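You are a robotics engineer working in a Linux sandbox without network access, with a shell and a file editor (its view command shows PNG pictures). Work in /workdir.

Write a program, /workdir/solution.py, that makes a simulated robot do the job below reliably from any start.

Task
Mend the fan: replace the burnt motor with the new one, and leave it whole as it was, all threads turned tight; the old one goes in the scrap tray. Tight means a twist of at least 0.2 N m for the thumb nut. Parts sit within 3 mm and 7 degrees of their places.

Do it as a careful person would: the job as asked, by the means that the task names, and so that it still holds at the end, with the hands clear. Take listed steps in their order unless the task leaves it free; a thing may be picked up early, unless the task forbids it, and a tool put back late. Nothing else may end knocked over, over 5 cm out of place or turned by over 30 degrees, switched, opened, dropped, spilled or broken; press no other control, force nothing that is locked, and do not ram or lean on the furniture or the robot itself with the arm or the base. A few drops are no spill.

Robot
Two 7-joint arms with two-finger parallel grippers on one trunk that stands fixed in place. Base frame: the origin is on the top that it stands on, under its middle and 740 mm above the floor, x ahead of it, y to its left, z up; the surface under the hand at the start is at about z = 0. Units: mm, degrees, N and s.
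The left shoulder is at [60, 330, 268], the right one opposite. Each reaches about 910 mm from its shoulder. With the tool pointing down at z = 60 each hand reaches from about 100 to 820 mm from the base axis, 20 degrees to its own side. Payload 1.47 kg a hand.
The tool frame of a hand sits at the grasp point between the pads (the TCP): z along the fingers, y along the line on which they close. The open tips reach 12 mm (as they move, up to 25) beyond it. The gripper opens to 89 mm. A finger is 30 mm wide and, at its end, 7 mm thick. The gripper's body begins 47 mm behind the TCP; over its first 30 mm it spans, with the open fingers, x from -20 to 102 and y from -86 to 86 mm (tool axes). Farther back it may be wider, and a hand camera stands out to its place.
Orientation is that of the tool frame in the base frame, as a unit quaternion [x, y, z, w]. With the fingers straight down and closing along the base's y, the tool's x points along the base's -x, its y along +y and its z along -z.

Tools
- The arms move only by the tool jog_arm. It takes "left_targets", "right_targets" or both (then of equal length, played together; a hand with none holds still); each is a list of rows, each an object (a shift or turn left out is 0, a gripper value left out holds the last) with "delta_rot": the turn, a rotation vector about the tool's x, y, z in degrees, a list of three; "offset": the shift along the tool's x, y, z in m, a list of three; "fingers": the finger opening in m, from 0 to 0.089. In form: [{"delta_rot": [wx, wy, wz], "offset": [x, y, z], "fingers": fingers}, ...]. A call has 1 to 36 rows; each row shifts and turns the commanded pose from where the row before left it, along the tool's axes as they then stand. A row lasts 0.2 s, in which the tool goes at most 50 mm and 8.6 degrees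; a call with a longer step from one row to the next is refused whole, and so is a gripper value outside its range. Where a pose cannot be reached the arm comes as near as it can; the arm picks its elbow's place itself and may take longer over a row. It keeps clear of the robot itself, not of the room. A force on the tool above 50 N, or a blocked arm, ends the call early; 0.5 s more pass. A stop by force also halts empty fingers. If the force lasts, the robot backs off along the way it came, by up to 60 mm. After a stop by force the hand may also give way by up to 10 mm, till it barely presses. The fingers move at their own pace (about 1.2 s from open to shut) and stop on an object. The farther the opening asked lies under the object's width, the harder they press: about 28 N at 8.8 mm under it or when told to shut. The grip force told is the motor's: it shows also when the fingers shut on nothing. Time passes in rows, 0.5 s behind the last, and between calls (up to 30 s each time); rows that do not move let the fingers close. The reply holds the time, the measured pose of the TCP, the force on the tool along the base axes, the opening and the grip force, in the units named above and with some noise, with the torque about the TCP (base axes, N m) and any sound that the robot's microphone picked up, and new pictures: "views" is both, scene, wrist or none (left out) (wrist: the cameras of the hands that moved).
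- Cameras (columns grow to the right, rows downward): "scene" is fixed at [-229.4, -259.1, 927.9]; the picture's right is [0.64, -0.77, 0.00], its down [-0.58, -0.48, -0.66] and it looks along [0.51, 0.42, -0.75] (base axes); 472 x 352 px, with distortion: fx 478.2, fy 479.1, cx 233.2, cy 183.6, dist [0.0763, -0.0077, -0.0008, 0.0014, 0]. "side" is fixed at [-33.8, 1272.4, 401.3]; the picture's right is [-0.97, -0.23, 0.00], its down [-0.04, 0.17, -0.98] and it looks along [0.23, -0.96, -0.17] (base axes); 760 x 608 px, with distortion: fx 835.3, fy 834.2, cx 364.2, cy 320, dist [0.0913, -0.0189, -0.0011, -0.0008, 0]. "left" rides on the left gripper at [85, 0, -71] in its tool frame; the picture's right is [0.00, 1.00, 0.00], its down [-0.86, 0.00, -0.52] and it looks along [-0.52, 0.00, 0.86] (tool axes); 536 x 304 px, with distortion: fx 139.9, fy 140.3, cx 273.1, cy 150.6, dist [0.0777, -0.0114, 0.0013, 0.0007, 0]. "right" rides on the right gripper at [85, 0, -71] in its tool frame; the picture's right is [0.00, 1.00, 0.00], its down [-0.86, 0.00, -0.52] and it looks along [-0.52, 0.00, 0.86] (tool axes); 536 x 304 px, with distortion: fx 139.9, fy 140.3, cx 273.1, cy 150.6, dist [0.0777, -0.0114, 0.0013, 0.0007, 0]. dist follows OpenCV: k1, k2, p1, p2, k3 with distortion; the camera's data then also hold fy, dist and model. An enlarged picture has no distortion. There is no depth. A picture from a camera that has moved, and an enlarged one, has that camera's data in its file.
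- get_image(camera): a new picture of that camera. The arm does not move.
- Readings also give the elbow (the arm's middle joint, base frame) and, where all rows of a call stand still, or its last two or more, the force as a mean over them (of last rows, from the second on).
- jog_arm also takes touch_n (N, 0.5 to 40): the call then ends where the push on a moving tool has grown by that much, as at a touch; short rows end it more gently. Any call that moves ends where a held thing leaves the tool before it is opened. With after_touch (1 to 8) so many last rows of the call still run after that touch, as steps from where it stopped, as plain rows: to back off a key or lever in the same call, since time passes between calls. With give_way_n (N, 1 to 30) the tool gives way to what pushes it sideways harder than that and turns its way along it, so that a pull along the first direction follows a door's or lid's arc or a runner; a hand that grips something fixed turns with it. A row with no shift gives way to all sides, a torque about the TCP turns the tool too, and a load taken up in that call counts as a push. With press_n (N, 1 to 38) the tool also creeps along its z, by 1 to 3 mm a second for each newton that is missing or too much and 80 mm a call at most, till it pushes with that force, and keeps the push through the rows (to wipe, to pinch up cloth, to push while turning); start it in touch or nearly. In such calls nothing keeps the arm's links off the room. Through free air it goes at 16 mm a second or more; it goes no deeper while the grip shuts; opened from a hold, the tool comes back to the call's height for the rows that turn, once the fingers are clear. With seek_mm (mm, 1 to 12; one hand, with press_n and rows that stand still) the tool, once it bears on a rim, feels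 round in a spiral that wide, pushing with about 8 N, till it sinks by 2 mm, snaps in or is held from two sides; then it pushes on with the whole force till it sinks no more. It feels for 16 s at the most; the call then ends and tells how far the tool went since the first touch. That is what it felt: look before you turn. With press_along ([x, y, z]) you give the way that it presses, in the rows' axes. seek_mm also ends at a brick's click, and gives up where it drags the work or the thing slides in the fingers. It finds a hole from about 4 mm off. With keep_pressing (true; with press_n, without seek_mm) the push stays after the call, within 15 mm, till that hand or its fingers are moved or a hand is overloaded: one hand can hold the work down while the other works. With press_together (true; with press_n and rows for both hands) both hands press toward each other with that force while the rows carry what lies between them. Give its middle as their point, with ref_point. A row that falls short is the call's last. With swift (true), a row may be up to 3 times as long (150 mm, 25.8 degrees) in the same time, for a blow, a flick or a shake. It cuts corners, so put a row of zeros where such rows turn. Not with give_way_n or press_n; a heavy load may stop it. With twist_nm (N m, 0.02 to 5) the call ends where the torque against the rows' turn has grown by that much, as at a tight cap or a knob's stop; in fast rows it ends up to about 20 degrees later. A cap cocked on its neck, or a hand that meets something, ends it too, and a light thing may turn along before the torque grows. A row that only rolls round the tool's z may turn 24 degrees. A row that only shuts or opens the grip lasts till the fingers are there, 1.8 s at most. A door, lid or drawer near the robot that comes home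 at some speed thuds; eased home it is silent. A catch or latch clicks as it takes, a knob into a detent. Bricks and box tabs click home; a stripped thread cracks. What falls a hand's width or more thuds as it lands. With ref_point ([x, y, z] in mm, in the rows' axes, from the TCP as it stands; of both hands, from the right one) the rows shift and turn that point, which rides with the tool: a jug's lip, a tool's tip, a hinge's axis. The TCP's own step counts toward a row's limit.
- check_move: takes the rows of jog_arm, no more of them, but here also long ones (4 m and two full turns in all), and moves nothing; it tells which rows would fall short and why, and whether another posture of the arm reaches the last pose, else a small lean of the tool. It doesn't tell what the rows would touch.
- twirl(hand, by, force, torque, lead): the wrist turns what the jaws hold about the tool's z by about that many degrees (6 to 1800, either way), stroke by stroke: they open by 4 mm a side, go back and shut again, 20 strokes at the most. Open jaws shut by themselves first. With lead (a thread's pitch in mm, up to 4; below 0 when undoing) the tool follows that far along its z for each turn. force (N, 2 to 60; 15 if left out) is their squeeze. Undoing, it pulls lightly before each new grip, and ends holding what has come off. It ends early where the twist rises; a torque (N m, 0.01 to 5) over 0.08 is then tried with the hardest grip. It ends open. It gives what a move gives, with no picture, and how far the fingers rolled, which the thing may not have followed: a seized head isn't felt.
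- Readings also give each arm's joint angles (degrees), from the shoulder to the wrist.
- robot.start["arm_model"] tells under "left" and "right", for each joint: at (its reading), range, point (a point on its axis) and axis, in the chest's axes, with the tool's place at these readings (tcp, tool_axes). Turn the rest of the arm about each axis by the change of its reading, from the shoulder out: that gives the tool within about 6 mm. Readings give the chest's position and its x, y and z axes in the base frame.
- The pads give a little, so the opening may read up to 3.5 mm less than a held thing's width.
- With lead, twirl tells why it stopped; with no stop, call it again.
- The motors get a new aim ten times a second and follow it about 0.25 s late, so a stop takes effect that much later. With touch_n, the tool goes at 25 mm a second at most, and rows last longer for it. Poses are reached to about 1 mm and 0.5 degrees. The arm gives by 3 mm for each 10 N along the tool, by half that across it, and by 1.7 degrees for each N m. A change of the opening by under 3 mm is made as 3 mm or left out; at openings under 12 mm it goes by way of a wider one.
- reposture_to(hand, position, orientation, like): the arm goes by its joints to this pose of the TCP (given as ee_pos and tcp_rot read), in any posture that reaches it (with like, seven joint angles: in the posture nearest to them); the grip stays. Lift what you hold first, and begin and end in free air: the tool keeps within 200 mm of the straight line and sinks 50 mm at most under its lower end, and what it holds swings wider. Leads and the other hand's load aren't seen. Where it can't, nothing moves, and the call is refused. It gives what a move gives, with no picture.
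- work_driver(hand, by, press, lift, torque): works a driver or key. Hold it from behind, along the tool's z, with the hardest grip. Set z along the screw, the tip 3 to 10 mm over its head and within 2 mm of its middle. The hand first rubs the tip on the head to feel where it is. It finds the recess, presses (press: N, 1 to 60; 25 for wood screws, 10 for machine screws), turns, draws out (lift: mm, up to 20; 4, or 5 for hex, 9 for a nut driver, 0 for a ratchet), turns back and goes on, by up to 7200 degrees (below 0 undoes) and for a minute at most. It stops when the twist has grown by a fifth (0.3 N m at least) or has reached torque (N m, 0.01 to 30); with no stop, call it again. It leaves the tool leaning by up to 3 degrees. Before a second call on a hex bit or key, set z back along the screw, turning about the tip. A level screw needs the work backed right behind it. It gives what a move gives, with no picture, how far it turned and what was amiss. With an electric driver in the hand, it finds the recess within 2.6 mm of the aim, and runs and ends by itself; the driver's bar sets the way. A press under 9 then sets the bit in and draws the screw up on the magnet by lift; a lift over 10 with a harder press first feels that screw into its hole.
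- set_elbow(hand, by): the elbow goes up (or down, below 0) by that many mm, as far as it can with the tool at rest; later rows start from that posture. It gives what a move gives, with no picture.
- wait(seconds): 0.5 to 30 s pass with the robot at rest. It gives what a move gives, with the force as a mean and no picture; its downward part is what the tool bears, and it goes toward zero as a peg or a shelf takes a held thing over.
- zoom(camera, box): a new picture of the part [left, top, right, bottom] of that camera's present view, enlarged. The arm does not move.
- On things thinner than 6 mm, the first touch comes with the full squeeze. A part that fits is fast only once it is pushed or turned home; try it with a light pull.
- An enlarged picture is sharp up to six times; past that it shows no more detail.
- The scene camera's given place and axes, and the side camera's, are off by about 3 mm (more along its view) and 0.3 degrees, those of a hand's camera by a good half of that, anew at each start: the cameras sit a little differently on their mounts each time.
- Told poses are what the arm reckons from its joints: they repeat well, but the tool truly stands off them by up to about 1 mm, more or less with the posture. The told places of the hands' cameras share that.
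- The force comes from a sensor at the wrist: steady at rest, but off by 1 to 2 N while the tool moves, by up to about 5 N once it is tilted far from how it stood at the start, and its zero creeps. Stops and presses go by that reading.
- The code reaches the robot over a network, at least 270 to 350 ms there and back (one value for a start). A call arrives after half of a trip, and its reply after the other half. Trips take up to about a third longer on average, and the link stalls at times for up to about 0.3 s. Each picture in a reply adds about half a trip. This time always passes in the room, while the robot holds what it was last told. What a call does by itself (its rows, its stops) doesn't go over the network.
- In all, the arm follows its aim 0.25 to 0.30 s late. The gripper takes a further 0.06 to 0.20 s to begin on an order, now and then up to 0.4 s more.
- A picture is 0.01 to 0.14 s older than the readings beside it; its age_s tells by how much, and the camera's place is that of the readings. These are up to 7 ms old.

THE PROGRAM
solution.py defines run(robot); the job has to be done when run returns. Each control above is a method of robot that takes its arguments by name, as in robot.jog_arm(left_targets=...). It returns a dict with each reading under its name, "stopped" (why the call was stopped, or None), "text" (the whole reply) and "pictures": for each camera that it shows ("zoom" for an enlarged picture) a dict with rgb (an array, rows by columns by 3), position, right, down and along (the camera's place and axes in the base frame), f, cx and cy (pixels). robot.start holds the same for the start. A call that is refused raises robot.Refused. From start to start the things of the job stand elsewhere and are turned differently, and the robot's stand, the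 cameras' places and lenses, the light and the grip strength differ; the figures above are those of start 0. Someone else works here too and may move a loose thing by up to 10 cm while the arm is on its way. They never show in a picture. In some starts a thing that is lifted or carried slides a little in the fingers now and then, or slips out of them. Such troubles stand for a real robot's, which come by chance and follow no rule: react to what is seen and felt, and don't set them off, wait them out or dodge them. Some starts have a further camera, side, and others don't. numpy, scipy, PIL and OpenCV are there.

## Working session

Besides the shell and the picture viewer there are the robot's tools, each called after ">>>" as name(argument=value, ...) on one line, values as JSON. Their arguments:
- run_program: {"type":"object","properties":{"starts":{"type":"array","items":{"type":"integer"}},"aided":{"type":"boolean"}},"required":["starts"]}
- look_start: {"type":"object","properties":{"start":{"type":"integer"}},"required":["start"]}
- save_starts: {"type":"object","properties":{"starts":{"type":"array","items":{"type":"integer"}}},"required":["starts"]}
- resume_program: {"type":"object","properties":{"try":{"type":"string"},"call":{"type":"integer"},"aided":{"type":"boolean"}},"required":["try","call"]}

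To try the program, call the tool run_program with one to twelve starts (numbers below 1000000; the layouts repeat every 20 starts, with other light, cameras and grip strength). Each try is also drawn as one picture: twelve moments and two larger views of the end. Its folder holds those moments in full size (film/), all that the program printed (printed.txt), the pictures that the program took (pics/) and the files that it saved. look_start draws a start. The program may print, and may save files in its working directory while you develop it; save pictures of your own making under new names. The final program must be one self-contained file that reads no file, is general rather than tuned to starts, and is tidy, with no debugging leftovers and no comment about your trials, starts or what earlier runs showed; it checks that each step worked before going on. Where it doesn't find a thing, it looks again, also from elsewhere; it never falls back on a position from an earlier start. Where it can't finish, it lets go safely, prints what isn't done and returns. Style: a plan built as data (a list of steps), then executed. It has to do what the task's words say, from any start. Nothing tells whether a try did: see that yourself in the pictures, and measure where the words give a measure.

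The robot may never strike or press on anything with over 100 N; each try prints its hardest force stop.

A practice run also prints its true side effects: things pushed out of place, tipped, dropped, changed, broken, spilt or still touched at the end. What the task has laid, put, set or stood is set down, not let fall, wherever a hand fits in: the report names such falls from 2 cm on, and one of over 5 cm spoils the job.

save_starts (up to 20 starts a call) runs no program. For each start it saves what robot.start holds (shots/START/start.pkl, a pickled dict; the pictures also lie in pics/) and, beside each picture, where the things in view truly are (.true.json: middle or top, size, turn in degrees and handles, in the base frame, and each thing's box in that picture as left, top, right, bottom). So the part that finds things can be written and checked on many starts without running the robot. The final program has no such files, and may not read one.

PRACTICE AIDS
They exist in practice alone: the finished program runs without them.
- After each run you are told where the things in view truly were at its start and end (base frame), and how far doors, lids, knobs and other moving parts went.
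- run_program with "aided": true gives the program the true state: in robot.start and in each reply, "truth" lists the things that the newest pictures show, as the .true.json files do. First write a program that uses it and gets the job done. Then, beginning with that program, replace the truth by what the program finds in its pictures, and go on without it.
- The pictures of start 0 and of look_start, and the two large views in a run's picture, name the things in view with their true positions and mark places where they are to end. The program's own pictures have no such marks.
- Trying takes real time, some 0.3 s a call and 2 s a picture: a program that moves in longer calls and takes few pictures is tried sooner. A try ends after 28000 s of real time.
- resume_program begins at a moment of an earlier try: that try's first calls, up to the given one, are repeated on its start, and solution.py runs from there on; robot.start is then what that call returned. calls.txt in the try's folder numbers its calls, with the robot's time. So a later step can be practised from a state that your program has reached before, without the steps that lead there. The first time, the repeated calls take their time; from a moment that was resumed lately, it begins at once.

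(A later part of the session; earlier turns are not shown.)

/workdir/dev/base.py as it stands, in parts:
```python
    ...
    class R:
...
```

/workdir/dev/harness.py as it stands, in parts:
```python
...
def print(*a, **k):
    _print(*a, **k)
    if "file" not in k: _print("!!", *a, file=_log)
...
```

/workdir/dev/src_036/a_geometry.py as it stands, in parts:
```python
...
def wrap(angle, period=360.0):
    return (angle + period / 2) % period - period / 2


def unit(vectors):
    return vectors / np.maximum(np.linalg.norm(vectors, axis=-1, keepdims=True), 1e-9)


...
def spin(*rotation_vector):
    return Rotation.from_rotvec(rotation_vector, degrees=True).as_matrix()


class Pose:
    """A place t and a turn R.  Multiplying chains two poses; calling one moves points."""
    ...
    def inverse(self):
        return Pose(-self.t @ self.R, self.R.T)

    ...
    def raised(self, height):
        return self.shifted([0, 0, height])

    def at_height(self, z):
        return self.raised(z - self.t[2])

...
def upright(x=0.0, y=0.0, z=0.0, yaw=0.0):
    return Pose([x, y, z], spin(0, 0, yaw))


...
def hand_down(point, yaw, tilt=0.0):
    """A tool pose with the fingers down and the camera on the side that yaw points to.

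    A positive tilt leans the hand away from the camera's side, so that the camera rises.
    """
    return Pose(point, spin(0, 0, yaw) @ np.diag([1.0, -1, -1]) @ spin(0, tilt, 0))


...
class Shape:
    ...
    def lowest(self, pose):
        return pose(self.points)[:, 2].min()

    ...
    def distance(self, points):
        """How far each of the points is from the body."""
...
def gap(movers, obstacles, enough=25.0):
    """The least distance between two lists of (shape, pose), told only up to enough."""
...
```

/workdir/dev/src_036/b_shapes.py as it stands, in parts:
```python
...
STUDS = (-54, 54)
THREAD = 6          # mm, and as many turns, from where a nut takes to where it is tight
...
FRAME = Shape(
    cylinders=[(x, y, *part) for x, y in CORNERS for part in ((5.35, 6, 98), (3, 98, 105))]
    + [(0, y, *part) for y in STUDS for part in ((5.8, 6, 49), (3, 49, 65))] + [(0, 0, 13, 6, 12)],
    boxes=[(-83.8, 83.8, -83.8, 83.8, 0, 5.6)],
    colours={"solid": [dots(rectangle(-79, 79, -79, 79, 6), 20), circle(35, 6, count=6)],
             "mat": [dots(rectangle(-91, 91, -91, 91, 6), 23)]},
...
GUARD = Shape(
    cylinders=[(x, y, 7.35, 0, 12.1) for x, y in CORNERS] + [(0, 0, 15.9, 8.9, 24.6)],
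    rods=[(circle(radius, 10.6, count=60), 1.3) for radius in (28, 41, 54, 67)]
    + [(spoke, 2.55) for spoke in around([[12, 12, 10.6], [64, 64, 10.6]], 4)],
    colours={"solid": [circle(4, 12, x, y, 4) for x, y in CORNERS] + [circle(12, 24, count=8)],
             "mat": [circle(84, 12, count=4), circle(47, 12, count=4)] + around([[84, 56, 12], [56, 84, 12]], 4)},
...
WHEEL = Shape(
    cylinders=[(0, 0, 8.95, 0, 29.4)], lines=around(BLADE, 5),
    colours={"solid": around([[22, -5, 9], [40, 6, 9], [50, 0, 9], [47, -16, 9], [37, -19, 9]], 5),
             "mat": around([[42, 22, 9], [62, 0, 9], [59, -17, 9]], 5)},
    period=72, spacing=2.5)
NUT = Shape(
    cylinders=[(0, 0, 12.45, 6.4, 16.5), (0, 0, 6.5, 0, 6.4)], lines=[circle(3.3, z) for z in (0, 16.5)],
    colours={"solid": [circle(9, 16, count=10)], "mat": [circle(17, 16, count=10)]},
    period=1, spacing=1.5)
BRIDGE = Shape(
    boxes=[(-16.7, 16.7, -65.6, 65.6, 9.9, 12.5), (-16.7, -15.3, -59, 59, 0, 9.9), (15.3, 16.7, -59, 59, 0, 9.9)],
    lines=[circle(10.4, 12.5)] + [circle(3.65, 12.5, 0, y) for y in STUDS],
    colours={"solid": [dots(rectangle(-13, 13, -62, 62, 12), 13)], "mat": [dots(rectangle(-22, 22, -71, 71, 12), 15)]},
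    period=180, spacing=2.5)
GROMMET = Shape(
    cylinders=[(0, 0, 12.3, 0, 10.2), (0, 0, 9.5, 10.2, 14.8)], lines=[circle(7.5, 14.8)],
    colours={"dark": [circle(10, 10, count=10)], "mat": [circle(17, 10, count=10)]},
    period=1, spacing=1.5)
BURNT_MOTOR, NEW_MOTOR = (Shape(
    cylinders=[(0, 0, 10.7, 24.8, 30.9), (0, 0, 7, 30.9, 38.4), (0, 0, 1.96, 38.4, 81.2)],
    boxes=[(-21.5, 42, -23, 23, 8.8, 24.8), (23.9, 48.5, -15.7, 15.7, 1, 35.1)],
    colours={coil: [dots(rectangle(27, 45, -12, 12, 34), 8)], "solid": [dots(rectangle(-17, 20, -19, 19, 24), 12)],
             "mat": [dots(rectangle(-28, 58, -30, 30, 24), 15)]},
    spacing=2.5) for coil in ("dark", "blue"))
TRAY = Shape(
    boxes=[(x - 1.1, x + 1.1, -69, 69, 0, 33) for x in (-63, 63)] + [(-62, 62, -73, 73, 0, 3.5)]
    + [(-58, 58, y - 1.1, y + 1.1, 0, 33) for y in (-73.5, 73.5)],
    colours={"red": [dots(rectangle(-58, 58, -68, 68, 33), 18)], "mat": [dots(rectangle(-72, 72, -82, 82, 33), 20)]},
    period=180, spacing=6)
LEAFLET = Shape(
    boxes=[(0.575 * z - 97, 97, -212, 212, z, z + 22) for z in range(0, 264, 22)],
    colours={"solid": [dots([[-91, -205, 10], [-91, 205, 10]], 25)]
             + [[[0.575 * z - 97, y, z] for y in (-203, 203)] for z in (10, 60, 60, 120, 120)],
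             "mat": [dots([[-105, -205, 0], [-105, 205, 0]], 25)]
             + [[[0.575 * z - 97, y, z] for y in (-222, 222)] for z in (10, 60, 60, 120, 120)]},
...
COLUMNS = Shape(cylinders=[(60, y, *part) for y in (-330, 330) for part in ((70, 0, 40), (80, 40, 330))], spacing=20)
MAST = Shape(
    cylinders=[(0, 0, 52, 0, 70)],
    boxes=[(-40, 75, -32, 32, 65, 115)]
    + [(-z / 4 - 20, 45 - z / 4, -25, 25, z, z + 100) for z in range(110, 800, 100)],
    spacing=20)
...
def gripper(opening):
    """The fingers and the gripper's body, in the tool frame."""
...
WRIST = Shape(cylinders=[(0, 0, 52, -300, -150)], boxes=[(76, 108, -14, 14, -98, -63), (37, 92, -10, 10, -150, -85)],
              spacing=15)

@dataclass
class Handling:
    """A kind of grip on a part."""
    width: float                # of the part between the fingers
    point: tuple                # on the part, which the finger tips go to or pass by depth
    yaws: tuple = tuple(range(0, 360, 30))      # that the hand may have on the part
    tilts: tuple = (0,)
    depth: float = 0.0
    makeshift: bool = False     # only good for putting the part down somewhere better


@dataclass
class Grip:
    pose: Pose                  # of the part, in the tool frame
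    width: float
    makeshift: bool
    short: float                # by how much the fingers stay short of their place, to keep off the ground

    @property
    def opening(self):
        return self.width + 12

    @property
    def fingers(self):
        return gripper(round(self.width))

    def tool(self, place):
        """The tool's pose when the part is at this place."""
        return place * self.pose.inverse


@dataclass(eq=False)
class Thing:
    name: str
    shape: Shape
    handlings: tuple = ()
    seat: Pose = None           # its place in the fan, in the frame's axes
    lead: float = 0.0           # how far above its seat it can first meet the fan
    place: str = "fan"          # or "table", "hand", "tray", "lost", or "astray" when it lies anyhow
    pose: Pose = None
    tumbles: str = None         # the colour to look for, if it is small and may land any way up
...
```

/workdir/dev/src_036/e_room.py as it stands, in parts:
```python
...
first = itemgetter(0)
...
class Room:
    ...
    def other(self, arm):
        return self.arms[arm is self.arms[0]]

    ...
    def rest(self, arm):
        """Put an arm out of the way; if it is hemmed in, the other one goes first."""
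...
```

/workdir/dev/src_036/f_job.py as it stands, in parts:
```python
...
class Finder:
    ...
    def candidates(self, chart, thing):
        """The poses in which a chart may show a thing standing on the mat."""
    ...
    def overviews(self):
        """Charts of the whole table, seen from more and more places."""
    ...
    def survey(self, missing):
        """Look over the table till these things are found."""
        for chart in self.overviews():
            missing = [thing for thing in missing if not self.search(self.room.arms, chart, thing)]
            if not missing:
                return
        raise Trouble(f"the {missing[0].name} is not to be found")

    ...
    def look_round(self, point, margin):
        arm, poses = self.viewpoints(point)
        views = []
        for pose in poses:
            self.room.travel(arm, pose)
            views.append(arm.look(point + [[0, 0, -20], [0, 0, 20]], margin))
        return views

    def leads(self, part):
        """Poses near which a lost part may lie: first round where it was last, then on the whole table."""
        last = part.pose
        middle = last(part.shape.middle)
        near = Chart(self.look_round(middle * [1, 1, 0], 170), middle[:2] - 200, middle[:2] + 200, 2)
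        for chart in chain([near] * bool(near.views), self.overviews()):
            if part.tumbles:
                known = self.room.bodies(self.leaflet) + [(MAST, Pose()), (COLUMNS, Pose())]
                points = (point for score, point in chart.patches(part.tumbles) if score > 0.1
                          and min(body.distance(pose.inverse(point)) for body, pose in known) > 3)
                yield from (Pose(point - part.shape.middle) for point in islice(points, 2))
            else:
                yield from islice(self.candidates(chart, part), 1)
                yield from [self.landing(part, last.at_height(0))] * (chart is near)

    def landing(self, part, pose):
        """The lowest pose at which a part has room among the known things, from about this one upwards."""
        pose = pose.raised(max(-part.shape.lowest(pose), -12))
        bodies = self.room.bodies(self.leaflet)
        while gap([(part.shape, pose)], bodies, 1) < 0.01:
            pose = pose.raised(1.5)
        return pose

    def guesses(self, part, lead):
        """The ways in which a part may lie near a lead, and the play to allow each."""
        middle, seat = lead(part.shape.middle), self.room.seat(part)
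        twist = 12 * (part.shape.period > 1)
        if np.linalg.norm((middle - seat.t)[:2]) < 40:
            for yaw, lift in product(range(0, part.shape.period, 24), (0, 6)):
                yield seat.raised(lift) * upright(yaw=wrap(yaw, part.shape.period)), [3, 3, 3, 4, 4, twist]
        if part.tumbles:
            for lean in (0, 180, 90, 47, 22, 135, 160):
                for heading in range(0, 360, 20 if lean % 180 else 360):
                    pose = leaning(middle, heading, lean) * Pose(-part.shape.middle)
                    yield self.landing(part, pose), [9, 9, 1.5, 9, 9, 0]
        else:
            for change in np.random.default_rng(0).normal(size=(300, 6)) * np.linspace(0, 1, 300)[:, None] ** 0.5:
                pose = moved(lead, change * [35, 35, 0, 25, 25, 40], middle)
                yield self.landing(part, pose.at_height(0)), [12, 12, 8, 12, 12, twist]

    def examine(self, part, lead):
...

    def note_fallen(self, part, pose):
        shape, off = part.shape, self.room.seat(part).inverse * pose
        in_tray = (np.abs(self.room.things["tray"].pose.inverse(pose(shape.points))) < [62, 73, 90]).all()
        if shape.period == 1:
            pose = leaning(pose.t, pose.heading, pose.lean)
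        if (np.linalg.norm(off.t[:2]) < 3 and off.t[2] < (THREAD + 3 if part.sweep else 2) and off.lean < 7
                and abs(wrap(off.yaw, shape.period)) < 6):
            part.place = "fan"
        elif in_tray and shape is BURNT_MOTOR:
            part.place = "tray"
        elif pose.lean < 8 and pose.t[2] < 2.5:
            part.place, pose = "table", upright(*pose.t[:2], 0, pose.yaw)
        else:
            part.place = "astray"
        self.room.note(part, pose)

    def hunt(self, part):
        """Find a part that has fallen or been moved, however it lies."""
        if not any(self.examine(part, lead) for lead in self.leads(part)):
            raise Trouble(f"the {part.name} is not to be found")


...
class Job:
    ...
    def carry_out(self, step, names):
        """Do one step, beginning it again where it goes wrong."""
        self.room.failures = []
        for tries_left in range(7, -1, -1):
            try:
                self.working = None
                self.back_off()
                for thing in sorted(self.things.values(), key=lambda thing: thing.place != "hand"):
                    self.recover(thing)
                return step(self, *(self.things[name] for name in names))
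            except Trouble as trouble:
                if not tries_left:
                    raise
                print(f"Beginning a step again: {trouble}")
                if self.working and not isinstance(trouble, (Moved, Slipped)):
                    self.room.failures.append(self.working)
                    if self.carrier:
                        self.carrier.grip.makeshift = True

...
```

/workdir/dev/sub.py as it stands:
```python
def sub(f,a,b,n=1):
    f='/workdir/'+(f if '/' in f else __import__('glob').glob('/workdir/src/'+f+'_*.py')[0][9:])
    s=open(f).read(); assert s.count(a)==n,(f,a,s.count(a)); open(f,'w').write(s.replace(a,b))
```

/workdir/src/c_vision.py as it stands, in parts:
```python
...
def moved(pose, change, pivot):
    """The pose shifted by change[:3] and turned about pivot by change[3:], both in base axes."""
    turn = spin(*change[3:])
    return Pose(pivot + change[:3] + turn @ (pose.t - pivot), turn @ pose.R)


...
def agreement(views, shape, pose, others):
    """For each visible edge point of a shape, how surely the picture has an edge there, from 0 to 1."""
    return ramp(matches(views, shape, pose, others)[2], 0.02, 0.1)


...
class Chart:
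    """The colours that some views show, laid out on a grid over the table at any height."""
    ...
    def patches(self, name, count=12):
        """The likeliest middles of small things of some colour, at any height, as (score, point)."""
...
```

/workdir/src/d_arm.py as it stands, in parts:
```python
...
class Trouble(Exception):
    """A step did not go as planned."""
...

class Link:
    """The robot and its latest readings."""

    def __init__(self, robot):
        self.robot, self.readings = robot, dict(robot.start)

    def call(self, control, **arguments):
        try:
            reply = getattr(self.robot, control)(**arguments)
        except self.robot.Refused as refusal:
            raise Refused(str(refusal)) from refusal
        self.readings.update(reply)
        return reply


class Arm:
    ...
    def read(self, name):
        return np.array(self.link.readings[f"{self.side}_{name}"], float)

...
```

```bash
cd /workdir; cat > /tmp/e.py <<'E'
exec(open('/workdir/dev/sub.py').read())
sub('b','''    cylinders=[(0, 0, 10.7, 24.8, 30.9), (0, 0, 7, 30.9, 38.4), (0, 0, 1.96, 38.4, 81.2)],''',
'''    cylinders=[(0, 0, 7, 0, 8.8), (0, 0, 10.7, 24.8, 30.9), (0, 0, 7, 30.9, 38.4), (0, 0, 1.96, 38.4, 81.2)],''')
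s=open('/workdir/src/b_shapes.py').read()
s=s[:s.index('@dataclass(eq=False)\nclass Thing')]+'''@dataclass
class Falling:
    """How a part may lie once it has fallen, and how it can be set right."""
    mark: tuple = (0, 0, 10)    # a point on it
    colour: str = None          # that shows there, and hardly anywhere else
    turns: tuple = ((0, 0, 0),)     # rotation vectors that lead from standing to the ways it may lie
    leans: tuple = (0,)         # at which it may be put down, on the way to getting it upright


@dataclass(eq=False)
class Thing:
    name: str
    shape: Shape
    handlings: tuple = ()
    seat: Pose = None           # its place in the fan, in the frame's axes
    lead: float = 0.0           # how far above its seat it can first meet the fan
    falling: Falling = None
    place: str = "fan"          # or "table", "hand", "tray", "lost", or "astray" when it lies anyhow
    pose: Pose = None
    soft: bool = False          # it loses its shape in the grip
    tight: bool = False         # the fan has to be held down to get it off
    sweep: float = 0.0          # how far the hand rolls to either side, to work its thread
    turns: float = 0.0          # how far it is on its thread

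    def grips(self):
        """The grips that can be had on the part as it lies now."""
        ground = max(0, self.shape.lowest(self.pose))
        for handling in self.handlings:
            fingers = gripper(round(handling.width))
            for yaw, tilt in product(handling.yaws, handling.tilts):
                tool = self.pose * hand_down(handling.point, yaw, tilt) * Pose([0, 0, handling.depth - fingers.high[2]])
                if tool.lean > 134 and not (handling.makeshift and self.place == "fan"):
                    short = max(0, ground + 1.8 - fingers.lowest(tool))
                    tool = tool.raised(short)
                    grip = Grip(tool.inverse * self.pose, handling.width,
                                handling.makeshift or self.place == "astray", short)
                    if (short < handling.depth + 1 and is_off_ground(tool) and self.rests(grip)
                            and gap([(gripper(round(grip.opening)), tool)], [(self.shape, self.pose)], 1) > 0.5):
                        yield grip

    def rests(self, grip):
        """The poses at the origin in which a grip can set the part down, the most upright first."""
        rests = (Pose(R=spin(*lean * unit(grip.pose.R[1] * [1, 1, 0]))) for lean in self.falling.leans)
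        rests = (rest.raised(max(0, -self.shape.lowest(rest), -grip.fingers.lowest(grip.tool(rest)))) for rest in rests)
        return [rest for rest in rests if is_off_ground(grip.tool(rest))]


def is_off_ground(tool):
    return tool.lean > 97 and WRIST.lowest(tool) > 13


def list_things():
    any_way, aslant = tuple(range(-180, 180, 10)), (0, -20, 20, -35, 35)
    motor = (Handling(46, (14, 0, 15), yaws=(0, 180), tilts=(0, -20, 20)),
             Handling(71, (13.5, 0, 16), yaws=(-90, 90), tilts=(-20, 20)),
             Handling(46, (10, 0, 17), yaws=(0, 180), tilts=any_way, depth=8, makeshift=True),
             Handling(71, (13.5, 0, 17), yaws=(-90, 90), tilts=any_way, depth=8, makeshift=True),
             Handling(4, (0, 0, 57), tilts=any_way, depth=8, makeshift=True))
    grommet = (Handling(24.8, (0, 0, 2)),
               Handling(24.8, (0, 0, 5), yaws=tuple(range(0, 360, 15)), tilts=any_way, depth=8, makeshift=True))
    nut = Handling(24.8, (0, 0, 3), yaws=tuple(range(0, 360, 60))), replace(grommet[1], point=(0, 0, 11.5))
    bridge = (Handling(34, (0, 0, 5), yaws=(-90, 90)),
              *(Handling(34, (0, y, 5), yaws=(-90, 90), tilts=aslant, depth=3, makeshift=True) for y in (0, -45, 45)),
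              *(Handling(34, (0, 46 * end, 0), yaws=(-90 * end * way,), tilts=(136 * way, 146 * way), depth=8,
                         makeshift=True) for end, way in product((-1, 1), repeat=2)))
    wheel, guard = ((Handling(width, (0, 0, z)), Handling(width, (0, 0, z + 4), tilts=(-20, 20), makeshift=True))
                    for width, z in ((18, 19.5), (32, 14)))
    rolls = Falling((0, 0, 8), "brass", [(0, lean, 0) for lean in (0, 180, 90, 47, 22, 135, 160)], (0, 100, -100, 180))
    tips = Falling((36, 0, 18), "blue", [(lean, 0, 0) for lean in (0, 55, -55, 103, -103)]
                   + [(0, lean, 0) for lean in (-100, 90, 136)], (0, 100, -100))
    flips = Falling(turns=[(0, 0, 0), (0, 180, 0)], leans=(0, 55, -55, 65, -65))
    things = [
        Thing("frame", FRAME, place="table"), Thing("tray", TRAY, place="table"),
        Thing("leaflet", LEAFLET, place="table"),
        Thing("new motor", NEW_MOTOR, motor, upright(z=6), 10, tips, place="table"),
        Thing("burnt motor", BURNT_MOTOR, motor, upright(z=6), 10, replace(tips, colour="dark")),
        Thing("grommet", GROMMET, grommet, upright(z=38), 50, replace(rolls, colour="dark"), soft=True),
        Thing("bridge", BRIDGE, bridge, upright(z=40), 48, flips),
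        *(Thing(name, NUT, nut, upright(0, y, 52), 14, rolls, sweep=88, turns=THREAD)
          for name, y in zip(("first nut", "second nut"), STUDS)),
        Thing("wheel", WHEEL, wheel, upright(z=70), 19, Falling()),
        Thing("guard", GUARD, guard, upright(z=98), 9, Falling(), tight=True)]
    return {thing.name: thing for thing in things}
'''
open('/workdir/src/b_shapes.py','w').write(s)
s=open('/workdir/src/f_job.py').read()
a,b=s.index('    def leads(self, part):'),s.index('    def note_fallen(self')
s=s[:a]+'''    def leads(self, part):
        """Poses near which a lost part may lie: first round where it was last, then on the whole table."""
        last, falling = part.pose, part.falling
        middle = last(part.shape.middle)
        near = Chart(self.look_round(middle * [1, 1, 0], 170), middle[:2] - 200, middle[:2] + 200, 2)
        known = self.room.bodies(self.leaflet) + [(MAST, Pose()), (COLUMNS, Pose())]
        for chart in chain([near] * bool(near.views), self.overviews()):
            if falling.colour:
                points = (point for score, point in chart.patches(falling.colour) if score > 0.1
                          and min(body.distance(pose.inverse(point)) for body, pose in known) > 3)
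                yield from (Pose(point - falling.mark) for point in islice(points, 2))
            yield from islice(self.candidates(chart, part), 1)
            yield self.landing(part, last.at_height(0))

    def landing(self, part, pose):
        """The lowest pose at which a part has room among the known things, from about this one upwards."""
        pose = pose.raised(max(-part.shape.lowest(pose), -part.shape.size))
        bodies = self.room.bodies(self.leaflet)
        while gap([(part.shape, pose)], bodies, 1) < 0.01:
            pose = pose.raised(1.5)
        return pose

    def guesses(self, part, lead):
        """Lists of the ways in which a part may lie near a lead, each with the play to allow it: first
        in its seat or as it would lie on level ground, then at random, as it might lean on something."""
        shape, mark, seat = part.shape, lead(part.falling.mark), self.room.seat(part)
        twist, likely = 13 * (shape.period > 1), []
        if np.linalg.norm((mark - seat(part.falling.mark))[:2]) < 40:
            for yaw, lift in product(range(0, shape.period, 24), (0, 6)):
                likely.append((seat.raised(lift) * upright(yaw=wrap(yaw, shape.period)), [3, 3, 3, 4, 4, twist]))
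        for turn in part.falling.turns:
            aslant = bool(sum(turn) % 180)
            for yaw in range(0, 360 if aslant else shape.period, 24):
                pose = upright(*mark, lead.yaw + yaw) * Pose(R=spin(*turn)) * Pose(np.negative(part.falling.mark))
                likely.append((self.landing(part, pose), [10, 10, 2, 10, 10, max(twist, 13 * aslant)]))
        yield likely
        changes = np.random.default_rng(0).normal(size=(200, 6)) * np.linspace(0, 1, 200)[:, None] ** 0.5
        for some in np.split(changes * [35, 35, 0, 25, 25, 40], 10) if twist else ():
            yield [(self.landing(part, moved(lead, change, mark).at_height(0)), [12, 12, 8, 12, 12, twist])
                   for change in some]

    def examine(self, part, lead):
        """Look closely at a lead, and if the part is there, note how it lies."""
        shape, covers = part.shape, self.room.bodies(self.leaflet)
        views = self.look_round(lead(part.falling.mark), 1.5 * shape.size + 20)
        best = (0.0, None, 0.0)
        for guesses in self.guesses(part, lead) if views else ():
            for pose, score in (fit(views, shape, guess, play, covers) for guess, play in guesses):
                if shape.lowest(pose) > -4:
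                    best = max(best, ((agreement(views, shape, pose, covers) - 0.58).sum(), pose, score), key=first)
            if best[2] > 0.75:
                break
        if best[1]:
            self.note_fallen(part, best[1])
        return bool(best[1])

'''+s[b:]
open('/workdir/src/f_job.py','w').write(s)
sub('f','''        if not any(self.examine(part, lead) for lead in self.leads(part)):
            raise Trouble(f"the {part.name} is not to be found")
''','''        tried = []
        for lead in self.leads(part):
            if all(np.linalg.norm(lead.t - other.t) > 7 for other in tried):
                if self.examine(part, lead):
                    return
                tried.append(lead)
        raise Missing(f"the {part.name} is not to be found")
''')
sub('d','''class Link:''','''class Missing(Trouble):
    """A thing is not seen anywhere on the table."""


class Link:''')
sub('f','''        raise Trouble(f"the {missing[0].name} is not to be found")''','''        raise Missing(f"the {missing[0].name} is not to be found")''')
sub('f','''        self.room.failures = []
        for tries_left in range(7, -1, -1):
            try:''','''        self.room.failures, patience = [], 9
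        while True:
            try:''')
sub('f','''                if not tries_left:
                    raise
''','''                patience -= 3 if isinstance(trouble, Missing) else 1
                if patience <= 0:
                    raise
''')
E
python /tmp/e.py; grep -n tumbles src/*.py dev/dry.py dev/harness.py; cat > /tmp/a.py <<'E'
exec(open('/workdir/dev/base.py').read())
for n,t in list_things().items():
    if not t.handlings: continue
    for place in('fan','table'):
        t.place=place; t.pose=upright(300,0,t.seat.t[2]*(place=='fan')); t0=time.time(); g=list(t.grips())
        print(n,place,sum(not x.makeshift for x in g),'of',sum(len(h.yaws)*len(h.tilts) for h in t.handlings if not h.makeshift),'makeshift',sum(x.makeshift for x in g),'%.2fs'%(time.time()-t0))
    for turn in t.falling.turns[1:]:
        t.place='astray'; p=Pose([300,0,0],spin(*turn)); t.pose=p.raised(-t.shape.lowest(p)); g=list(t.grips())
        from collections import Counter
        print('    ',turn,dict(Counter((x.width,round(t.rests(x)[0].lean)) for x in g)))
E
python /tmp/a.py
```

```text
new motor fan 10 of 10 makeshift 0 0.04s
new motor table 10 of 10 makeshift 122 0.08s
     (55, 0, 0) {(71, 0): 8, (71, 100): 9, (4, 0): 43, (4, 100): 17}
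     (-55, 0, 0) {(71, 0): 8, (71, 100): 9, (4, 0): 43, (4, 100): 17}
     (103, 0, 0) {(71, 0): 1, (71, 100): 15, (4, 100): 27, (4, 0): 6}
     (-103, 0, 0) {(71, 100): 15, (71, 0): 1, (4, 0): 6, (4, 100): 27}
     (0, -100, 0) {(46, 100): 16, (46, 0): 2, (4, 100): 19, (4, 0): 6}
     (0, 90, 0) {(46, 0): 3, (46, 100): 15, (4, 0): 11, (4, 100): 33}
     (0, 136, 0) {(46, 100): 14, (71, 100): 2, (4, 100): 16}
burnt motor fan 10 of 10 makeshift 0 0.02s
burnt motor table 10 of 10 makeshift 122 0.09s
     (55, 0, 0) {(71, 0): 8, (71, 100): 9, (4, 0): 43, (4, 100): 17}
     (-55, 0, 0) {(71, 0): 8, (71, 100): 9, (4, 0): 43, (4, 100): 17}
     (103, 0, 0) {(71, 0): 1, (71, 100): 15, (4, 100): 27, (4, 0): 6}
     (-103, 0, 0) {(71, 100): 15, (71, 0): 1, (4, 0): 6, (4, 100): 27}
     (0, -100, 0) {(46, 100): 16, (46, 0): 2, (4, 100): 19, (4, 0): 6}
     (0, 90, 0) {(46, 0): 3, (46, 100): 15, (4, 0): 11, (4, 100): 33}
     (0, 136, 0) {(46, 100): 14, (71, 100): 2, (4, 100): 16}
grommet fan 12 of 12 makeshift 0 0.04s
grommet table 12 of 12 makeshift 72 0.08s
     (0, 180, 0) {(24.8, 180): 120, (24.8, 100): 72}
     (0, 90, 0) {(24.8, 0): 6, (24.8, 100): 50}
     (0, 47, 0) {(24.8, 0): 60, (24.8, 100): 33}
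     (0, 22, 0) {(24.8, 0): 96, (24.8, 100): 9}
     (0, 135, 0) {(24.8, 180): 46, (24.8, 100): 89}
     (0, 160, 0) {(24.8, 180): 94, (24.8, 100): 86}
bridge fan 2 of 2 makeshift 0 0.01s
bridge table 2 of 2 makeshift 6 0.01s
     (0, 180, 0) {(34, 65): 4}
first nut fan 6 of 6 makeshift 0 0.03s
first nut table 6 of 6 makeshift 192 0.14s
     (0, 180, 0) {(24.8, 180): 48, (24.8, 100): 24}
     (0, 90, 0) {(24.8, 0): 7, (24.8, 100): 55}
     (0, 47, 0) {(24.8, 0): 62, (24.8, 100): 33}
     (0, 22, 0) {(24.8, 0): 167, (24.8, 100): 22}
     (0, 135, 0) {(24.8, 180): 32, (24.8, 100): 70}
     (0, 160, 0) {(24.8, 180): 62, (24.8, 100): 42}
second nut fan 6 of 6 makeshift 0 0.03s
second nut table 6 of 6 makeshift 192 0.12s
     (0, 180, 0) {(24.8, 180): 48, (24.8, 100): 24}
     (0, 90, 0) {(24.8, 0): 7, (24.8, 100): 55}
     (0, 47, 0) {(24.8, 0): 62, (24.8, 100): 33}
     (0, 22, 0) {(24.8, 0): 167, (24.8, 100): 22}
     (0, 135, 0) {(24.8, 180): 32, (24.8, 100): 70}
     (0, 160, 0) {(24.8, 180): 62, (24.8, 100): 42}
wheel fan 12 of 12 makeshift 0 0.01s
wheel table 12 of 12 makeshift 24 0.01s
guard fan 12 of 12 makeshift 0 0.01s
guard table 12 of 12 makeshift 24 0.02s
```

```bash
cd /workdir && ls . dev src runs | head -150; wc -l src/*; cat build.sh; cat dev/hb.py
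```

```text
.:
build.sh
dev
last.sh
lg.sh
mont.py
pics
runs
shots
solution.py
src
start0

dev:
at.py
base.py
d1.py
d2.py
d3.py
dims.py
drops1.txt
drops2.txt
dry.py
dryall.sh
e1.py
e10.py
e11.py
e12.py
e13.py
e2.py
e3.py
e4.py
e5.py
e6.py
e7.py
e8.py
e9.py
exp.sh
harness.py
hb.py
hold0.py
kin0.py
lib0.py
lint.py
mkdrops.py
model16.py
ortho.py
p1.py
pm.py
refit.py
sk.py
sk2.py
slips.py
src_021
src_029
src_034
src_036
sub.py
t1.py
t10.py
t11.py
t2.py
t20.py
t3.py
t4.py
t5.py
t6.py
t7.py
t8.py
t9.py
x1.py
x2.py
x3.py
x4.py
x5.py
x6.py
x7.py
xlib.py

runs:
002_start19
003_start19
004_start16
005_start16
006_start0
007_start16
008_start16
009_start16
010_start16
011_start16
012_start16
013_start16
014_start16
015_start16
016_start16
017_start16
018_start14
018_start18
018_start2
018_start5
019_start0
019_start1
019_start14
019_start16
019_start17
019_start19
019_start2
019_start5
020_start0
020_start14
021_start0
021_start1
021_start14
021_start16
021_start17
021_start18
021_start19
021_start2
021_start5
021_start9
022_start14
023_start14
024_start14
025_start18
026_start18
027_start18
029_start0
029_start1
029_start11
029_start13
029_start14
029_start18
029_start19
029_start2
029_start3
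029_start5
029_start7
029_start9
030_start3
031_start5
032_start5
033_start1
033_start14
034_start0
034_start1
034_start10
034_start11
034_start13
034_start17
034_start19
  199 src/a_geometry.py
  199 src/b_shapes.py
  249 src/c_vision.py
  260 src/d_arm.py
  237 src/e_room.py
  783 src/f_job.py
 1927 total
#!/bin/bash
# usage: build.sh [final | STEPS]
cd /workdir
cat src/[a-f]_*.py > solution.py
if [ "$1" != final ]; then [ -n "$1" ] && echo "STEPS = $1" >> solution.py; cat dev/harness.py >> solution.py; fi
python -m pyflakes solution.py 2>/dev/null | head; python -c "compile(open('solution.py').read(),'s','exec')"
# hunt benchmark: python dev/hb.py [filter...]
exec(open('/workdir/dev/base.py').read())
cv2.setNumThreads(1)
TN={"bridge": "motor bridge", "first nut": "thumb nut", "second nut": "thumb nut", "wheel": "fan wheel", "guard": "fan guard"}
def cases(pattern='03[4-9]_*'):
    for f in sorted(glob.glob(f'/workdir/runs/{pattern}/rounds.pkl')):
        run=f.split('/')[-2]; P=None; seen=[]
        for k,r in enumerate(pickle.load(open(f,'rb'))):
            if r['margin']>=170 or len(r['views'])<2: continue
            ts=[t for T in r['truth'] for t in T.get(TN.get(r['part'],r['part']),[])]
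            t=min(ts,key=lambda t:np.linalg.norm(t['centre'][:2]-r['point'][:2]),default=None)
            d=np.linalg.norm(t['centre'][:2]-r['point'][:2]) if t else 999
            key=(r['part'],*np.round(r['point']/15))
            if key in seen: continue
            seen.append(key)
            yield run,k,r,t,d
_P={}
def load(run,r):
    if run not in _P: _P[run]=pics_of(run)
    job=bare_job(int(run.split('start')[1])); restore(job,r['state'])
    vs=[]
    for x in r['views']:
        f=_P[run][x['n']]; p=pic(f)
        side=min(('left','right'),key=lambda s:abs(json.load(open(f'/workdir/runs/{run}/pics/000_{s}.json'))['f']*0))
        v=View(p,fingers=[(gripper(x['opening']),Pose(*x['tool']))],cast=View(pic(f'/workdir/runs/{run}/pics/000_{side}.png')).cast()); v.camera=Pose(*x['camera']); v.eye=v.camera.t; vs.append(v)
    return job,job.things[r['part']],vs
if __name__=='__main__':
    for run,k,r,t,d in cases(): print(run,k,r['part'],r['point'],t and (t['centre'],t['tilt']),round(d))
```

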